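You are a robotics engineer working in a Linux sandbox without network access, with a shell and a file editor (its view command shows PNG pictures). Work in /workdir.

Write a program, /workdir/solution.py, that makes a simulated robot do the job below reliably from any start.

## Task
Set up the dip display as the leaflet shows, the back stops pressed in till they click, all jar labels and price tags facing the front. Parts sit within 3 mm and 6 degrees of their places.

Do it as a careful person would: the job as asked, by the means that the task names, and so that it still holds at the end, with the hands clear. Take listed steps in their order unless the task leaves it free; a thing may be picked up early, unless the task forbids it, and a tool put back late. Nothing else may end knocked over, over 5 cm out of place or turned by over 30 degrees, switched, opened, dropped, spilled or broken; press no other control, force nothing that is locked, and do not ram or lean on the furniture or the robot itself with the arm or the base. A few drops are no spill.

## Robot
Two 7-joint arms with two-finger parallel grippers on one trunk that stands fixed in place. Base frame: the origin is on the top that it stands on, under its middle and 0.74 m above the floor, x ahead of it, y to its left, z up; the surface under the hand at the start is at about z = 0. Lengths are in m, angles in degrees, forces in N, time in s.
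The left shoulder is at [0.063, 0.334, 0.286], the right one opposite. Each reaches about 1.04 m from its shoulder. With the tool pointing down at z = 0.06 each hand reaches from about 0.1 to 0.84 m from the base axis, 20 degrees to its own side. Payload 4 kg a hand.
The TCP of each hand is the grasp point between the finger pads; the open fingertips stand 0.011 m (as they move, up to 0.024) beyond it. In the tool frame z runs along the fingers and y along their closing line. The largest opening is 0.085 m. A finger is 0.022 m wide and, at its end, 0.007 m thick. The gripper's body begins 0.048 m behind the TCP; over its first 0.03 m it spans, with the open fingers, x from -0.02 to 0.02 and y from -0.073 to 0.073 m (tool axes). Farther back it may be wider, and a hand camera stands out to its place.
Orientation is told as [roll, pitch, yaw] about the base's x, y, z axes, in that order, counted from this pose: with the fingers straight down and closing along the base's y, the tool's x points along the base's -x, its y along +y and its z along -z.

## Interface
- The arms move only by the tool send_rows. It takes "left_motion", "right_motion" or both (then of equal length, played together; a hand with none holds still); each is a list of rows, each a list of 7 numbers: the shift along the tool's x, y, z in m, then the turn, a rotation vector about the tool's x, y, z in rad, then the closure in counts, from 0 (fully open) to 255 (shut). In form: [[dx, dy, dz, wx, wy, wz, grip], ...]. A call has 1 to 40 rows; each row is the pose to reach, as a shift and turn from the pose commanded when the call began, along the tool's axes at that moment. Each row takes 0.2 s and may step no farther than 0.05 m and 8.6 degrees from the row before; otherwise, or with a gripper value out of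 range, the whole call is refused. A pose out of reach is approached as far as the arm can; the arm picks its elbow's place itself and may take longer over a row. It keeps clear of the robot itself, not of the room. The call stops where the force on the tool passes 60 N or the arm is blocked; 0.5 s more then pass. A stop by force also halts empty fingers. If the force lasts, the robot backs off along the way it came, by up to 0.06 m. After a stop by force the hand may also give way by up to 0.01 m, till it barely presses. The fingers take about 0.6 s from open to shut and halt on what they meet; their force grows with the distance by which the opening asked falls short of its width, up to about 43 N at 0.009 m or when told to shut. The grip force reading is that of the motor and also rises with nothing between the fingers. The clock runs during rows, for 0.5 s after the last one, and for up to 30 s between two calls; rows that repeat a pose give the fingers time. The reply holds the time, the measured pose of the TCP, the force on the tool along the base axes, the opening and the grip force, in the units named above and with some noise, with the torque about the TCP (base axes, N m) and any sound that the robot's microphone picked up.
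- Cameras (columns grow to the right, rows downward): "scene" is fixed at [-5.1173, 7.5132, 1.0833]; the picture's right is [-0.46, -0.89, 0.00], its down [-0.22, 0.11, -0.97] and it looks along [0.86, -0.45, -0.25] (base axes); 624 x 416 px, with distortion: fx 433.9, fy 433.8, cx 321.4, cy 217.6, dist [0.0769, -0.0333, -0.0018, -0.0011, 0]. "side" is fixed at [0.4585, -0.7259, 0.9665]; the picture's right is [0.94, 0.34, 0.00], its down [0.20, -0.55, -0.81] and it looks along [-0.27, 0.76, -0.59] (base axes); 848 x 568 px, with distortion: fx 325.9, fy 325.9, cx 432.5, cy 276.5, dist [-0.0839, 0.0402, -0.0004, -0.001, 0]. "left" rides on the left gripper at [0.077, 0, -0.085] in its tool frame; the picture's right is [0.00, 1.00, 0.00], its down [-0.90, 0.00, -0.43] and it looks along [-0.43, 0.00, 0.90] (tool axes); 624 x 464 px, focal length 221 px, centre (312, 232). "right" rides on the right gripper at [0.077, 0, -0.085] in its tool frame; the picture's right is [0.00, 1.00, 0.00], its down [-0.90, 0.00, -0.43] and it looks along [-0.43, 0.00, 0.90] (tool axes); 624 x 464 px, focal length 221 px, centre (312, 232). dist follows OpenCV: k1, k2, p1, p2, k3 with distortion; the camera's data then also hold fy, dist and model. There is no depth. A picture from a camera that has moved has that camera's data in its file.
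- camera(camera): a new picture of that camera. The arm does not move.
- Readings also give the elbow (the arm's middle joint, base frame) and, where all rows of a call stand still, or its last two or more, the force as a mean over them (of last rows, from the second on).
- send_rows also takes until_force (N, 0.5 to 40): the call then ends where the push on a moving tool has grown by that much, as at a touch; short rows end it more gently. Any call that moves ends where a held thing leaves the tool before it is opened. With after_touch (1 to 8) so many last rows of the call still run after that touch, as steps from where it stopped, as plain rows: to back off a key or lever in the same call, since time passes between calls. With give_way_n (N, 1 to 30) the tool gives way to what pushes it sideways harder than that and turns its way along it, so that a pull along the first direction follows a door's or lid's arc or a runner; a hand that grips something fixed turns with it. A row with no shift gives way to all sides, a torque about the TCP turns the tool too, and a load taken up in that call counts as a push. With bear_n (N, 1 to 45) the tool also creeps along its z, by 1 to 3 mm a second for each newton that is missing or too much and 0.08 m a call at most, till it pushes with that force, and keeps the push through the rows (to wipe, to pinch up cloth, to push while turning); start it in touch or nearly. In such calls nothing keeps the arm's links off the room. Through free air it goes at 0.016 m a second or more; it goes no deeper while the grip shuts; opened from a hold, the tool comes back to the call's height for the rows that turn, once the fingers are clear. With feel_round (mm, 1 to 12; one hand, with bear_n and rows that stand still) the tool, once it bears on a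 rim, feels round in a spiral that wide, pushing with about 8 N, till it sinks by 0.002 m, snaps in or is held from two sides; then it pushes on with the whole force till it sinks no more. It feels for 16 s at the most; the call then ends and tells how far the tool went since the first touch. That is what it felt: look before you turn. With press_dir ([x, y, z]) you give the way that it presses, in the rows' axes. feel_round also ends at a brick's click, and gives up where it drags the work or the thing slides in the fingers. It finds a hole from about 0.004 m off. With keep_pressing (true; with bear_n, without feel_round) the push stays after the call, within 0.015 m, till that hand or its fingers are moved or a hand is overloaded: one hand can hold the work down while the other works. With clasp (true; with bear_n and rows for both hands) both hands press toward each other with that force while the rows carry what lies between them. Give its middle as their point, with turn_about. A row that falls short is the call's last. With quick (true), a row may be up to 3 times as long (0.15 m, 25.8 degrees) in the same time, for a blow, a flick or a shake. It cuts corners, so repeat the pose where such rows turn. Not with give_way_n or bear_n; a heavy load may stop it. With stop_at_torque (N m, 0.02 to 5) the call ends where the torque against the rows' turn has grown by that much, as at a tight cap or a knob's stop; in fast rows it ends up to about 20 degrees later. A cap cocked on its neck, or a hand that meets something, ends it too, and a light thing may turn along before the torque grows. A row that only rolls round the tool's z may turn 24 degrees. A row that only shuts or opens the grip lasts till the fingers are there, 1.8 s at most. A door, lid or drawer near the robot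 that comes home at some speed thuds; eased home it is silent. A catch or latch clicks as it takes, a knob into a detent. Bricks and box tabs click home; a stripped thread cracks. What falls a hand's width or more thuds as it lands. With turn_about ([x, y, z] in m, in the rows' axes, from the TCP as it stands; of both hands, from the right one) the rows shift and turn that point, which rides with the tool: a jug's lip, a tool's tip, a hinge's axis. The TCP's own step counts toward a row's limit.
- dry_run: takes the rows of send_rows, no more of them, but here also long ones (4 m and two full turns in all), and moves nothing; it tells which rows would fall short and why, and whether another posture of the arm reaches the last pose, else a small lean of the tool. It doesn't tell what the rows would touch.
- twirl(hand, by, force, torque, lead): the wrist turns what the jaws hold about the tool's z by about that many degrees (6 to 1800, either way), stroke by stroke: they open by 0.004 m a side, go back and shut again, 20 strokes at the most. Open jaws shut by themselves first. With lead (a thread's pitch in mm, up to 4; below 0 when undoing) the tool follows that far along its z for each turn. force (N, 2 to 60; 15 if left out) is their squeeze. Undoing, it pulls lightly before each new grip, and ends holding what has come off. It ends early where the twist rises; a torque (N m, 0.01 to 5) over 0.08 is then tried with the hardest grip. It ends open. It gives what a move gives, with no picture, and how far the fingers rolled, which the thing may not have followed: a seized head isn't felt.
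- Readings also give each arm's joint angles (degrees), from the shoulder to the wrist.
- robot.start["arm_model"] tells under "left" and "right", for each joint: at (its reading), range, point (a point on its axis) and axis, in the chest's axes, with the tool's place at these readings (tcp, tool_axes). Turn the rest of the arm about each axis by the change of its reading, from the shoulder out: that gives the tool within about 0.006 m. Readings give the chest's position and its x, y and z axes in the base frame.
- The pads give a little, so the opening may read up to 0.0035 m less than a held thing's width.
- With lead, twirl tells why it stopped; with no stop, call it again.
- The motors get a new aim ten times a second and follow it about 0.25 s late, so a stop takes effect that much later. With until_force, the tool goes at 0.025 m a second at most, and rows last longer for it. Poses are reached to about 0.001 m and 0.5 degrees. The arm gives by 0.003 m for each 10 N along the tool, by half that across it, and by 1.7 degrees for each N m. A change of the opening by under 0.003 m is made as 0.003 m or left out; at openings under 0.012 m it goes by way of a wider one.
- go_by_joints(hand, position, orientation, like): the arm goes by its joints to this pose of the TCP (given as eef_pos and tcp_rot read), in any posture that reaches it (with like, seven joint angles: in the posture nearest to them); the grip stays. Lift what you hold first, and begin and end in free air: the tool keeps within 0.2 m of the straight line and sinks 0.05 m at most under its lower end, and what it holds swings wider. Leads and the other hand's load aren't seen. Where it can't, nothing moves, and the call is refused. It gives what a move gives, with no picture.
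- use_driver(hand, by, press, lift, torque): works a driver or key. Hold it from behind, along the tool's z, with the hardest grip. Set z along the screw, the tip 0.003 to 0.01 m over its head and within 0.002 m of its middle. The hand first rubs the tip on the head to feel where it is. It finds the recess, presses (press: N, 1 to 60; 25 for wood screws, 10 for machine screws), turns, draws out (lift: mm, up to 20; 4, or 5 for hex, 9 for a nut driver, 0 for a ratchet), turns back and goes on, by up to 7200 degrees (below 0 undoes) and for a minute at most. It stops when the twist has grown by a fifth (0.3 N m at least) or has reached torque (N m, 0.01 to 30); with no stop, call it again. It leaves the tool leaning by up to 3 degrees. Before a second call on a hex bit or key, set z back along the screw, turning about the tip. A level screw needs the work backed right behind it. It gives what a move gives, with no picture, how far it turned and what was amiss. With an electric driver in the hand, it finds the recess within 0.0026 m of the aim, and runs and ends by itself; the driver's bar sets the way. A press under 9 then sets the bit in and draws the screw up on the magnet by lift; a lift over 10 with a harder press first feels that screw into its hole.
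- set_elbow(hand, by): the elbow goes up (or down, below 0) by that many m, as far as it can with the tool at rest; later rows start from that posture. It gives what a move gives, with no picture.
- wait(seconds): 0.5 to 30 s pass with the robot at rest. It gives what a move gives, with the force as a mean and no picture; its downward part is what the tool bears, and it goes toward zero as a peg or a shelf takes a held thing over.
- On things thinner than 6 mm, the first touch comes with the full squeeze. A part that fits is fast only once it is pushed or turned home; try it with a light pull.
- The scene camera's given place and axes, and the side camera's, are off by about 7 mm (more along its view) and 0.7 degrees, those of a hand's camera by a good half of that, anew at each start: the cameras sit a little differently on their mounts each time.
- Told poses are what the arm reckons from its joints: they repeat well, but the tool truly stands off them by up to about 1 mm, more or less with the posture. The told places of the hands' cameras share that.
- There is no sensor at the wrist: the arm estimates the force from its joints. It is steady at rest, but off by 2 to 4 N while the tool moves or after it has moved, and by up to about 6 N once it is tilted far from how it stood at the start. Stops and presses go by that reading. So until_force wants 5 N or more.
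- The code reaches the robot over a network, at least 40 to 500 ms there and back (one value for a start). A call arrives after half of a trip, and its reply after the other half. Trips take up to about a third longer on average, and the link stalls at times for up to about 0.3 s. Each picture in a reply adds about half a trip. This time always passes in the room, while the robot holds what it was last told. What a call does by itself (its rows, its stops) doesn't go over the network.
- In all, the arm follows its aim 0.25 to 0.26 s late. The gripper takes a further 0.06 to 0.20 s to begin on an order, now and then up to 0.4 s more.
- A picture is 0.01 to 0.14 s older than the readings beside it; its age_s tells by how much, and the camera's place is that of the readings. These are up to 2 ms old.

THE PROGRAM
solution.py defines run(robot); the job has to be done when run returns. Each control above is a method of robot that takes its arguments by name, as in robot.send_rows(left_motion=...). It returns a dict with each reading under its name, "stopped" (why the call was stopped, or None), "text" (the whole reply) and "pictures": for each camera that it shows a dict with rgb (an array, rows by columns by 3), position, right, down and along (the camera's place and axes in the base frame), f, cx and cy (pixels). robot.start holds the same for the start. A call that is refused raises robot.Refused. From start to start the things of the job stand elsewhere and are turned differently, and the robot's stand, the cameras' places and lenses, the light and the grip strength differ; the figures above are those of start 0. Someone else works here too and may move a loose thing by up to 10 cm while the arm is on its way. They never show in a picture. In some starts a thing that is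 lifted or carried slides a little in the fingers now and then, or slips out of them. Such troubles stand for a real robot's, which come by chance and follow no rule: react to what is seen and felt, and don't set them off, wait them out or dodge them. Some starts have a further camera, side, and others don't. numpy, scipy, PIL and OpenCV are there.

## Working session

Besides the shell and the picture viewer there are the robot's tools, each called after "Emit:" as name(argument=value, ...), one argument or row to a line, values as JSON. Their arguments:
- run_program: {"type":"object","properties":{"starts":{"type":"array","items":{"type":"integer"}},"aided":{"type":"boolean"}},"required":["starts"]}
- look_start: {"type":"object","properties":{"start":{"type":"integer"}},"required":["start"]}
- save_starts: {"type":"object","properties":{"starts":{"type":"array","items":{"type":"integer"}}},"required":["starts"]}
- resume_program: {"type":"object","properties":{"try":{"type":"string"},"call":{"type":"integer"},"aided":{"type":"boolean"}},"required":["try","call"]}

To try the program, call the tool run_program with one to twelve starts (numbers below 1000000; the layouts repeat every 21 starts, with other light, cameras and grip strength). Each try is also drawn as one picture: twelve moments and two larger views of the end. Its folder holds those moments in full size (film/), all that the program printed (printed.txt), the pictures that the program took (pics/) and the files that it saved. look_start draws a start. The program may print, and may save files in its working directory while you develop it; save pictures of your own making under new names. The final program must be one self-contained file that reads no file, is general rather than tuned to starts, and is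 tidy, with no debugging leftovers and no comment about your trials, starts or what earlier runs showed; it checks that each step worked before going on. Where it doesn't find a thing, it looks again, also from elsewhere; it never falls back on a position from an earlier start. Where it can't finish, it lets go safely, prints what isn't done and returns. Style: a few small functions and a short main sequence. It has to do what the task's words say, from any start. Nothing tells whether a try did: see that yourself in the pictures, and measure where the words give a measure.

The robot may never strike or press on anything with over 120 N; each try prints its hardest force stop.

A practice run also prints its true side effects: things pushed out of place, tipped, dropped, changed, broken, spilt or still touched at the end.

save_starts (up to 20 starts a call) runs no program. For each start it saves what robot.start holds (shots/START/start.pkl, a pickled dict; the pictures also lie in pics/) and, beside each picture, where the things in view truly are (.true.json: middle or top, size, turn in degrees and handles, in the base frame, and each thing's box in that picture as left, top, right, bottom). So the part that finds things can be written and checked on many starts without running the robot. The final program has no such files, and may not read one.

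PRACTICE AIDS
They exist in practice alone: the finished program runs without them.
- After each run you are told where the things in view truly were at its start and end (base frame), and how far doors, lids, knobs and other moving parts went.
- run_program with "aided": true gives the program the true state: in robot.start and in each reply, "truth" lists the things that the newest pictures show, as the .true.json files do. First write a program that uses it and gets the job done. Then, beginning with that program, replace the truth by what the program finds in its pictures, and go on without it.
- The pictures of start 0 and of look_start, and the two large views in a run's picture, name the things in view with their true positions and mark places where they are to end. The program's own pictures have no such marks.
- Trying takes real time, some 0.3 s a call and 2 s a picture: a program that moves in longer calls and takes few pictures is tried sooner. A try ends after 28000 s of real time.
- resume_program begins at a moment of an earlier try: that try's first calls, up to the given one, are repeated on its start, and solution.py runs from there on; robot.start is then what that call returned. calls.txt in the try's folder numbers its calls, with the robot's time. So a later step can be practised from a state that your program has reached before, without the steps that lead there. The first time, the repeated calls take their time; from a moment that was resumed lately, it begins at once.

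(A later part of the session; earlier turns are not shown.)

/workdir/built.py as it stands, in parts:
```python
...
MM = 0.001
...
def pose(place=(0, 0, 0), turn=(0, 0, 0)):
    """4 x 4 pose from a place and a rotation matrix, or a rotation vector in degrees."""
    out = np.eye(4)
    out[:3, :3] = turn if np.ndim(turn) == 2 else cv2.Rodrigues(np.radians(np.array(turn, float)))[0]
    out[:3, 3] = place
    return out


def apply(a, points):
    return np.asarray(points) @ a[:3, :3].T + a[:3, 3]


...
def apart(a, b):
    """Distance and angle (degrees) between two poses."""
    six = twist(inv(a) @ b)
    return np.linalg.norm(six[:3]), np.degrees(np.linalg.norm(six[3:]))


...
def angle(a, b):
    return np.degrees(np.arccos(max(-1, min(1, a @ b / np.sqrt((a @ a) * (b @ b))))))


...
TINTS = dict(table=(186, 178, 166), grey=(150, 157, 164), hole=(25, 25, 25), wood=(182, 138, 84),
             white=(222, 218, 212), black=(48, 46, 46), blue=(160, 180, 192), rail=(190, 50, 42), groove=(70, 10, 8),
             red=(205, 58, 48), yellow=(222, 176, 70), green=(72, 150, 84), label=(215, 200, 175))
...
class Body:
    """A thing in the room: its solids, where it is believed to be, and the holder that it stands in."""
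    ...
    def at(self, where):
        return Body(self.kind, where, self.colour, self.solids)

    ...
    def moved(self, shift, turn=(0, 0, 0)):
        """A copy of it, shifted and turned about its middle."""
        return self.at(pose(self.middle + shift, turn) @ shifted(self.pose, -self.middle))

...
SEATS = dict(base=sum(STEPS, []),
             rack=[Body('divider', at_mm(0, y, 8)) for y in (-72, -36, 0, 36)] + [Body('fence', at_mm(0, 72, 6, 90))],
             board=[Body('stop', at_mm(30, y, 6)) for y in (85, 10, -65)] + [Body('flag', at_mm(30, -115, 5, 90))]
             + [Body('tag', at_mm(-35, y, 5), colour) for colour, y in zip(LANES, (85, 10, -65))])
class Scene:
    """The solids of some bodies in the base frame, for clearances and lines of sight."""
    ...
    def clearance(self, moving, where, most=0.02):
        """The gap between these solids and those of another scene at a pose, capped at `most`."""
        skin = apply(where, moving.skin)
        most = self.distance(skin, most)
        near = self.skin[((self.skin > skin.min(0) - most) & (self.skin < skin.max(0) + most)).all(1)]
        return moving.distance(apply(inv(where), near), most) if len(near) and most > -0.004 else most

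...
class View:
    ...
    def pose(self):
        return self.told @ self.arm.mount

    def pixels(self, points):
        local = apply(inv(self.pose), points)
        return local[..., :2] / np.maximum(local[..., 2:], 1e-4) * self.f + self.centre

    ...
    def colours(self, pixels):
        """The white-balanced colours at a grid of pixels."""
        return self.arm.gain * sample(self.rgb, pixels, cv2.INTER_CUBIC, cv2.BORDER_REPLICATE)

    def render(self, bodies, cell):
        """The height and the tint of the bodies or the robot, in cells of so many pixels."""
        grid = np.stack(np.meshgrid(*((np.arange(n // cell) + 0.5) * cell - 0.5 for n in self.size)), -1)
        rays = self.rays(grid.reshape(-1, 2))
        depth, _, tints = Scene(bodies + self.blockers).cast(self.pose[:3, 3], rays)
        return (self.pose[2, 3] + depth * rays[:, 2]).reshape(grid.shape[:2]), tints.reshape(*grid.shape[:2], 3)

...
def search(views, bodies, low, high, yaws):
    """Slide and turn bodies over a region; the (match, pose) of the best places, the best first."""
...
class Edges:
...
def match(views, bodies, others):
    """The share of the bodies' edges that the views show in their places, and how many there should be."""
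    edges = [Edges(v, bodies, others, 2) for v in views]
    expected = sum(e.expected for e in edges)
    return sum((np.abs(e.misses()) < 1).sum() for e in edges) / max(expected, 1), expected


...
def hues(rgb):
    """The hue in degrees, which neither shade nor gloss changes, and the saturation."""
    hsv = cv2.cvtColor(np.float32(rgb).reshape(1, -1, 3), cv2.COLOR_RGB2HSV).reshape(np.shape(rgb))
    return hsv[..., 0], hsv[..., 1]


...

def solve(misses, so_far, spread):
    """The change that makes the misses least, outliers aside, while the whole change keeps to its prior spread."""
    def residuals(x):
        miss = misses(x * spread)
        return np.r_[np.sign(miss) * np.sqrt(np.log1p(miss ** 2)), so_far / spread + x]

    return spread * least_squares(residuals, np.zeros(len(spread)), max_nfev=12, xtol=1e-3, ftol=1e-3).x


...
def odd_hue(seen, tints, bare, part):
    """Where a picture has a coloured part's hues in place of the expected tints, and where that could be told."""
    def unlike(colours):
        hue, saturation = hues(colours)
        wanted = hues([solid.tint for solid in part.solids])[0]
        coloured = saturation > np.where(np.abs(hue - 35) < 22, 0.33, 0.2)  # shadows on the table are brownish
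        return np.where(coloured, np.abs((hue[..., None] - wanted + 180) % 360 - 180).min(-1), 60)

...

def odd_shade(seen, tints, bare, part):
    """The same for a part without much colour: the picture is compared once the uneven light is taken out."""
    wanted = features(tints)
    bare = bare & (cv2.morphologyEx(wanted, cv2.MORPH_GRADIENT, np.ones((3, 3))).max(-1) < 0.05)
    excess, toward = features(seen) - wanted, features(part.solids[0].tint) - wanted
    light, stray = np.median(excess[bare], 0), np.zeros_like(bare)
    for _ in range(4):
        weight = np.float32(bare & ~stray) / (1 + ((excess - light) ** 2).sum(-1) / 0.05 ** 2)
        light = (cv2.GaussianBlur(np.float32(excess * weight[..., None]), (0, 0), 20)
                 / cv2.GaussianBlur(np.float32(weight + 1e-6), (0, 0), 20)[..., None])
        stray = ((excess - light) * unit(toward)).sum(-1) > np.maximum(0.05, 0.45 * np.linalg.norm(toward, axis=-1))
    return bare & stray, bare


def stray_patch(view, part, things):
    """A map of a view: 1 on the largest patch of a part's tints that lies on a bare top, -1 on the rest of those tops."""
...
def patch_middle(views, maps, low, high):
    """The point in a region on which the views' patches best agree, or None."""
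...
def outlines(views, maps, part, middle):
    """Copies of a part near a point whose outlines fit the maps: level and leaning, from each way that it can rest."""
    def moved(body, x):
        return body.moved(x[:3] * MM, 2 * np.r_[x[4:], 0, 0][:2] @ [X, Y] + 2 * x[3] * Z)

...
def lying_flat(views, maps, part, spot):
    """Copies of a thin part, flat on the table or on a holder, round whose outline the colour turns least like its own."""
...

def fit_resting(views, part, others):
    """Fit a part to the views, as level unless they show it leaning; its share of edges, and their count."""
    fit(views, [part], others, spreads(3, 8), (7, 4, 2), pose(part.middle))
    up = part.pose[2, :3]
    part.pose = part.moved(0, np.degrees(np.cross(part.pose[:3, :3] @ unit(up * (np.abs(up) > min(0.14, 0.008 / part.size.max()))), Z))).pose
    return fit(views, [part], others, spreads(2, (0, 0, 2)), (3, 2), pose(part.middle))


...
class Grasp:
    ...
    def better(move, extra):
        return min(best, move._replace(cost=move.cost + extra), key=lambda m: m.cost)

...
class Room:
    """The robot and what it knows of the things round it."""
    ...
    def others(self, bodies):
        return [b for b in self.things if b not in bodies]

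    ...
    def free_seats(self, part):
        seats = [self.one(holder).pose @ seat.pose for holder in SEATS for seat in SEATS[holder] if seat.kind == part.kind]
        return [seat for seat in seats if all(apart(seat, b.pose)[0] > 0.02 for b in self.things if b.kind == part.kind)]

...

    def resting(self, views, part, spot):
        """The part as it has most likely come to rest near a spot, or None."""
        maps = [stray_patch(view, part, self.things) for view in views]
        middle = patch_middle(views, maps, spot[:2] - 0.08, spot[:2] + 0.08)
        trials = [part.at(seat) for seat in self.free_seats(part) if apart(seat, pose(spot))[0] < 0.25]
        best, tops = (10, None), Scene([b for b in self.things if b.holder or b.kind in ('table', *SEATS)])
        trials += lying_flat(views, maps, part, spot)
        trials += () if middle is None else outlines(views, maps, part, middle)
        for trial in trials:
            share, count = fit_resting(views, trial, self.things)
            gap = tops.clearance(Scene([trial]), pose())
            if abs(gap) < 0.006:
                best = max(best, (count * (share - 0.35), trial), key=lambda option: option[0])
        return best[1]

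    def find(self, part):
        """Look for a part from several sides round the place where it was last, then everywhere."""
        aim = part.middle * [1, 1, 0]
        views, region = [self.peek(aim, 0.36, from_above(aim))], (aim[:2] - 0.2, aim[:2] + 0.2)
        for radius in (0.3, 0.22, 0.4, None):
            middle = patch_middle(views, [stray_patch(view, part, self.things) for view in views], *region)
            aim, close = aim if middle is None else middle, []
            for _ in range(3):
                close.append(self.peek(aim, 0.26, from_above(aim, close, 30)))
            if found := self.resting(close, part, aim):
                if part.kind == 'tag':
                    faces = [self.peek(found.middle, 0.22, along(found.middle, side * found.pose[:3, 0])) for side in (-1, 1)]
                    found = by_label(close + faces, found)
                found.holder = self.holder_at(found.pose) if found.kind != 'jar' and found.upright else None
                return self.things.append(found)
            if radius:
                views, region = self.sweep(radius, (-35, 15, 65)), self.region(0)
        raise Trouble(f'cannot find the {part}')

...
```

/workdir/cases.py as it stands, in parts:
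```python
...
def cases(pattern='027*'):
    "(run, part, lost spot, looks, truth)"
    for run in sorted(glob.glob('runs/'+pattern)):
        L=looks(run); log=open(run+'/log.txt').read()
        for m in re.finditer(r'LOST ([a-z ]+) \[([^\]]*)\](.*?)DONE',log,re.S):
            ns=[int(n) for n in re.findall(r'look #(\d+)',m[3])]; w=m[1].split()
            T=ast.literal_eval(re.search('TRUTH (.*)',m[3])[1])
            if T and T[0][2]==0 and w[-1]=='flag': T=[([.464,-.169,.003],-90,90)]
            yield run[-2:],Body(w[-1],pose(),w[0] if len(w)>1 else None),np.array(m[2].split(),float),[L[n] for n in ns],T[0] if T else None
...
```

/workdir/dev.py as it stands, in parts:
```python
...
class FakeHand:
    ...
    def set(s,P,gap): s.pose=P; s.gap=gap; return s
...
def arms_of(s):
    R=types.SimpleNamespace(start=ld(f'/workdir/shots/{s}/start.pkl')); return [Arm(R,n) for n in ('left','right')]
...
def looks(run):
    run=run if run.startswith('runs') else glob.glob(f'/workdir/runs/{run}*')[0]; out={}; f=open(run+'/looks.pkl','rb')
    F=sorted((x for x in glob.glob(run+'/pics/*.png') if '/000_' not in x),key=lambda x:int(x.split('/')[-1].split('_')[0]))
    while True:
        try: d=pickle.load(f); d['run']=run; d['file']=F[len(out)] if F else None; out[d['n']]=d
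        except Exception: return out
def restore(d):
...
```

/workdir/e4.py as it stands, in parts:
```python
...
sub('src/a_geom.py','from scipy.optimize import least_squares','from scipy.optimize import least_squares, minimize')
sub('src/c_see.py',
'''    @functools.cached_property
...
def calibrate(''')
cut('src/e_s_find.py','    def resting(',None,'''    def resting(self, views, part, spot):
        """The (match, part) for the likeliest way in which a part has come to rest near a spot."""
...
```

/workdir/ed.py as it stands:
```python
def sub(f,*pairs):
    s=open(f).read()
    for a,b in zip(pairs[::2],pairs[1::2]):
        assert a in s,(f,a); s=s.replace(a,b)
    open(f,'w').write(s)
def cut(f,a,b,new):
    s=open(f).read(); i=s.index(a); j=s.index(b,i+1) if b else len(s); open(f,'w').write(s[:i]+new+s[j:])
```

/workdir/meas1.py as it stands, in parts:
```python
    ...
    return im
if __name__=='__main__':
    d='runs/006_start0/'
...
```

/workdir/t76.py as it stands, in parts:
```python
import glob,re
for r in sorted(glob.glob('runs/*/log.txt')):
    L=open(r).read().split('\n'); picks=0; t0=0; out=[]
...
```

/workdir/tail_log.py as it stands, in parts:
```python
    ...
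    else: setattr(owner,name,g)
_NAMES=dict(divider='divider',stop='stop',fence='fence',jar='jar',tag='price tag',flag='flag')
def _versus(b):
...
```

View /workdir/m1.png

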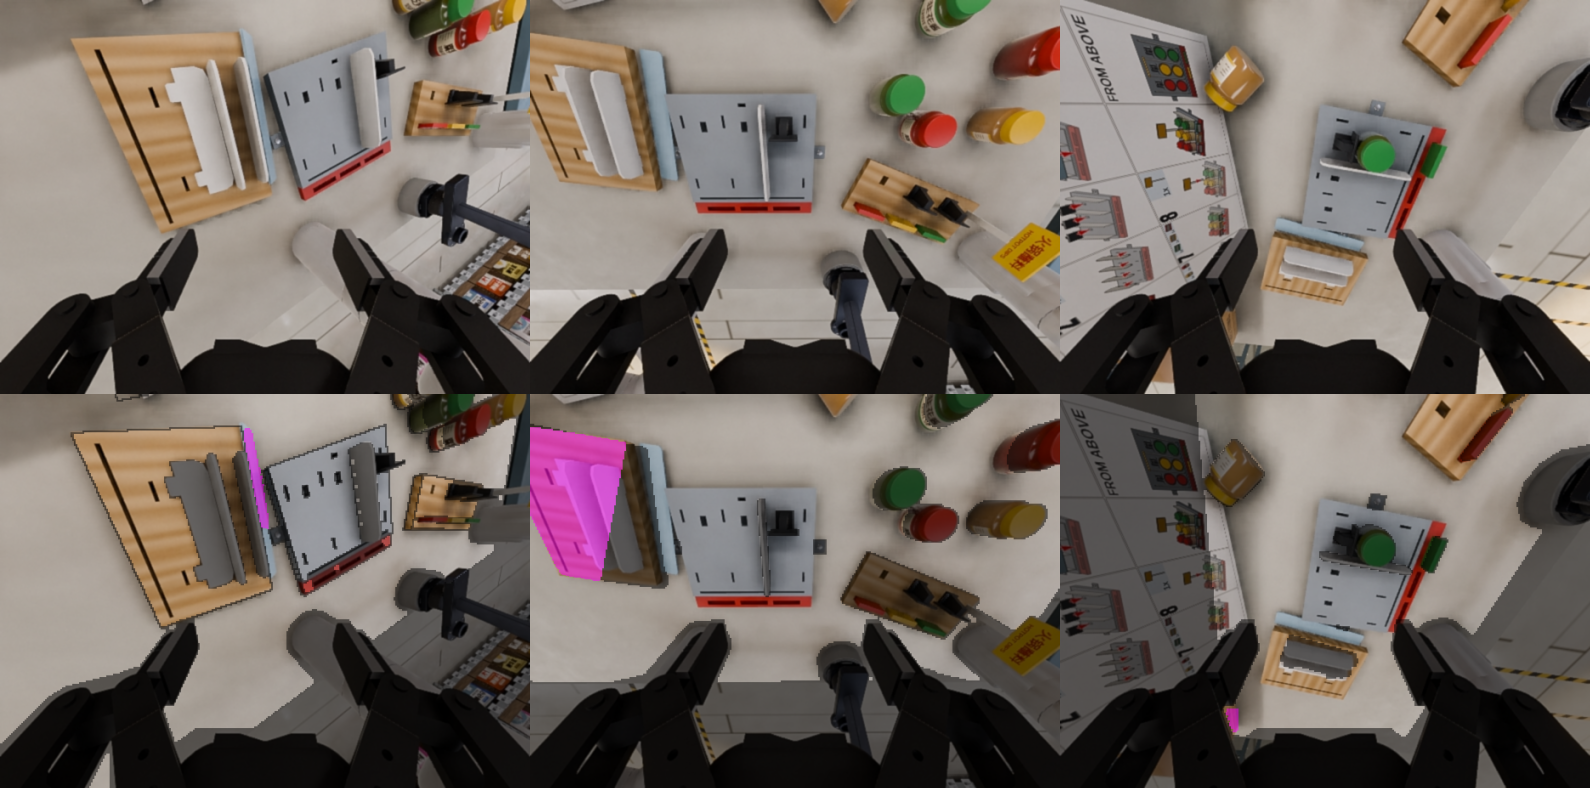

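```bash
cd /workdir && python - <<'E'
from dev import *
L=looks('033_start149'); last=None
for n,d in L.items():
    T=[(t['centre'],t['tilt']) for t in d['truth'] if 'flag' in t['name']]
    if T and T!=last and n>1200: print(n,T); last=T
for r in sorted(glob.glob('runs/033*'))+['runs/030_start117','runs/031_start154','runs/032_start106']:
    L=looks(r); H={}
    for n,d in list(L.items())[:40]:
        v,W,_=restore(d)
        if not any(b.kind=='rack' for b in W) or sum(b.kind=='jar' for b in W)<6: continue
        h,t=v.render(W,4); seen=cv2.resize(v.rgb*v.arm.gain,None,fx=.25,fy=.25,interpolation=cv2.INTER_AREA)
        for k in ('wood','yellow','table'):
            m=cv2.erode(np.uint8(np.abs(np.nan_to_num(t)-TINTS[k]).sum(-1)<3),np.ones((3,3)))>0
            if m.any(): H.setdefault((k,d['arm'][0]),[]).append(np.stack(hues(seen),-1)[m])
    print(r[5:],*[f'{k[0][0]}{k[1]} h{np.percentile(np.vstack(H[k])[:,0],[5,95]).round()} s{np.percentile(np.vstack(H[k])[:,1]*100,[5,95]).round()}'.replace('.','') for k in sorted(H) if k[0]!='table'])
E
```

```text
1202 [([0.166, -0.244, 0.083], 2)]
033_start148 wl h[31 33] s[38 60] wr h[32 33] s[35 57] yl h[40 42] s[55 64] yr h[38 42] s[39 64]
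033_start149 wl h[32 38] s[ 6 64] wr h[31 34] s[36 59] yl h[39 43] s[40 73] yr h[40 43] s[54 69]
033_start152 wl h[30 32] s[47 69] wr h[31 34] s[33 64] yl h[38 41] s[65 83] yr h[39 45] s[46 89]
033_start159 wl h[30 33] s[42 62] wr h[ 31 196] s[13 60] yl h[41 42] s[57 67] yr h[39 43] s[43 68]
033_start168 wl h[30 32] s[39 63] wr h[29 31] s[38 60] yl h[37 46] s[34 60] yr h[37 38] s[50 60]
033_start175 wl h[30 32] s[39 65] wr h[31 33] s[37 61] yl h[38 42] s[40 67] yr h[40 42] s[46 64]
030_start117 wr h[32 33] s[30 49] yr h[39 42] s[46 69]
031_start154 wl h[32 33] s[41 59] wr h[30 31] s[50 66] yr h[39 39] s[70 73]
032_start106 wl h[32 33] s[41 58] wr h[32 34] s[41 60] yl h[41 41] s[55 55] yr h[39 44] s[44 77]
```

```bash
cd /workdir && cat > t79.py <<'E'
# replay of all 'resting' calls
from dev import *
import built,re,time,multiprocessing as mp
NAMES=dict(tag='price tag')
def cases(pat):
    for r in sorted(sum((glob.glob('runs/'+p+'*') for p in pat.split(',')),[])):
        ns=[]; k=0
        for l in open(r+'/log.txt'):
            if '> find' in l: k=0
            if m:=re.search(r'look #(\d+)',l): ns.append(int(m[1]))
            if m:=re.search(r'= resting \[\] ([a-z ]+)@.*?\[([-\d. ]+)\] ->',l):
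                k+=1
                if k==1 or not 'None' in l: yield r,ns[-3:],m[1],np.array(m[2].split(),float)*MM
def room_of(W):
    room=Room.__new__(Room); room.things=W; room.arms=arms_of(0); room.banned=set(); room.missing=[]
    room.frame=[Body('trunk',pose())]+[Body('column',pose(a.shoulder)) for a in room.arms]; return room
def load(c):
    r,ns,name,spot=c; L=looks(r); V=[restore(L[n]) for n in ns]; W=V[-1][1]; part=Body(name.split()[-1],pose(),*name.split()[:-1])
    T=[t for n in ns for t in L[n]['truth'] if NAMES.get(part.kind,part.kind) in t['name'] and 'holder' not in t['name'] and (part.colour or '') in t['name'] and all(np.linalg.norm(b.middle-t['centre'])>0.008 for b in W)]
    return [v[0] for v in V],room_of(W),part,spot,(min(T,key=lambda t:np.linalg.norm(spot-t['centre'])) if T else None)
def one(c):
    V,room,part,spot,t=load(c)
    if not t or np.linalg.norm(spot-t['centre'])>0.2: return ''
    t0=time.time(); b=room.resting(V,part,spot); s=f'{c[0][5:].replace("_start","/")}#{c[1][0]} {c[2]} {time.time()-t0:.0f}s '
    if not b: return s+'NONE <<<<\n'
    if b.kind=='fence': b=by_chamfers(V,b)
    e=(b.middle-t['centre'])*1000; tilt=angle(b.pose[:3,2],Z); sh,n=match(V,[b],room.things); d=abs(tilt-t['tilt']); d=min(d,abs(180-tilt-t['tilt'])) if b.kind=='tag' else d
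    return s+f'{e.round()} tilt {tilt:.0f}/{t["tilt"]} {sh:.2f}/{n} <<<<\n' if np.linalg.norm(e)>3 or d>6 else f'{part.kind[:2]}{sh*100:.0f}/{time.time()-t0:.0f}s '
if __name__=='__main__':
    with mp.Pool(2) as p:
        for s in p.imap(one,[c for c in cases(sys.argv[1]) if len(sys.argv)<3 or sys.argv[2] in c[2]]): print(s,end='',flush=True)
E
python - <<'E'
from ed import *
f='src/c_see.py'
sub(f,"def solve(",'''def by_chamfers(views, fence):
    """A fence the right way up: the views show the corners of its foot cut off."""
    def cut(way, view, side):
        places = [(0, side * (104 - a), b) for a, b in ((0.7, 0.7), (4, 4), (-2, -2), (0.7, 7), (7, 0.7))]
        corner, within, beyond, *edges = view.colours(view.pixels(apply(way.pose, np.array([places]) * MM)))[0]
        step = beyond - within
        return (corner - within - sum(edges - within)) @ step / (step @ step + 30 ** 2)

    return max((fence, fence.moved(0, 180 * fence.pose[:3, 0])),
               key=lambda way: sum(cut(way, view, side) for view in views for side in (-1, 1)))


def solve(''')
cut(f,"    def unlike(colours):","def odd_shade",'''    def unlike(hue, saturation):
        wanted = hues([solid.tint for solid in part.solids])[0]
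        coloured = saturation > np.where(np.abs(hue - 35) < 22, 0.33, 0.2)  # shadows on the table are brownish
        return np.where(coloured, np.abs((hue[..., None] - wanted + 180) % 360 - 180).min(-1), 60)

    (hue, saturation), expected = hues(seen), hues(tints)
    wood = bare & (np.abs(expected[0] - hues(TINTS['wood'])[0]) < 1)
    hue[wood] -= np.median(np.r_[0, (hue - expected[0])[wood]])
    contrast = cv2.erode(unlike(*expected) * bare, np.ones((3, 3))).clip(0, 50)
    return unlike(hue, saturation) < contrast / 2, contrast > 5


''')
f='src/e_s_find.py'
cut(f,"    def resting(","    def find(",'''    def resting(self, views, part, spot):
        """The part as it has most likely come to rest near a spot, or None."""
        def rated(trial):
            share, count = fit_resting(views, trial, self.others([self.one('backdrop')]))
            return count * (share - 0.4) * (abs(tops.clearance(Scene([trial]), pose())) < 0.006), trial

        tops = Scene([b for b in self.things if b.holder or b.kind in ('table', *SEATS)])
        maps = [stray_patch(view, part, self.things) for view in views]
        middle = patch_middle(views, maps, spot[:2] - 0.08, spot[:2] + 0.08)
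        trials = [part.at(seat) for seat in self.free_seats(part) if apart(seat, pose(spot))[0] < 0.25]
        trials += lying_flat(views, maps, part, spot)
        trials += () if middle is None else outlines(views, maps, part, middle)
        worth, best = 10, None
        while (better := max(map(rated, trials), key=lambda option: option[0], default=(0, None)))[0] > worth:
            worth, best = better[0] + 10, better[1]
            trials = shaken(best)
        return best

''')
sub('src/c_see.py',"def fit_resting(",'''def shaken(part):
    """Copies of a part a little off its pose: slid along its length, and rolled about that to either side."""
    across, _, along = part.pose[:3, np.argsort(part.size)].T
    return ([part.moved(along * by) for by in (-0.012, 0.012)]
            + [part.moved(across * by, along * roll) for by in (-0.01, 0, 0.01) for roll in (-50, -25, 0, 25, 50)])


def fit_resting(''')
E
OMP_NUM_THREADS=1 timeout 570 python t79.py 031,032,033
```

```text
di99/16s di97/15s 032/106#132 divider 20s [-2. -1.  4.] tilt 84/90 0.78/392 <<<<
di82/16s di83/12s di97/15s fe98/12s ja71/7s ja91/6s 033/148#568 green jar 4s NONE <<<<
ja72/8s ja87/6s ta88/14s di92/17s st87/15s ja93/8s 033/149#290 fence 22s [-0. -1.  0.] tilt 138/43 0.93/340 <<<<
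033/149#400 fence 15s [ 0. -0.  2.] tilt 83/98 0.82/287 <<<<
033/149#554 yellow jar 4s NONE <<<<
033/149#673 yellow jar 3s NONE <<<<
033/149#796 yellow jar 4s NONE <<<<
033/149#919 yellow jar 4s NONE <<<<
ja80/8s ja95/8s ta87/15s ta98/11s di94/17s st92/15s st98/14s fe95/15s ja80/9s ja95/9s ja93/7s ja91/11s ta92/16s ta97/15s 033/152#769 yellow tag 10s NONE <<<<
ta89/14s ta97/11s ta97/11s ta93/14s ta99/12s fl87/14s di81/17s fe93/21s ja71/9s ja92/8s ja81/8s ja87/8s ta99/10s ta82/13s 033/159#731 flag 8s NONE <<<<
fl87/16s di96/15s st85/14s fe90/16s ja84/9s ja92/8s ja85/9s ta86/15s fl97/17s fl89/15s di90/17s 033/175#274 fence 10s NONE <<<<
033/175#310 fence 13s [-22. 118. -34.] tilt 90/0 0.57/491 <<<<
```

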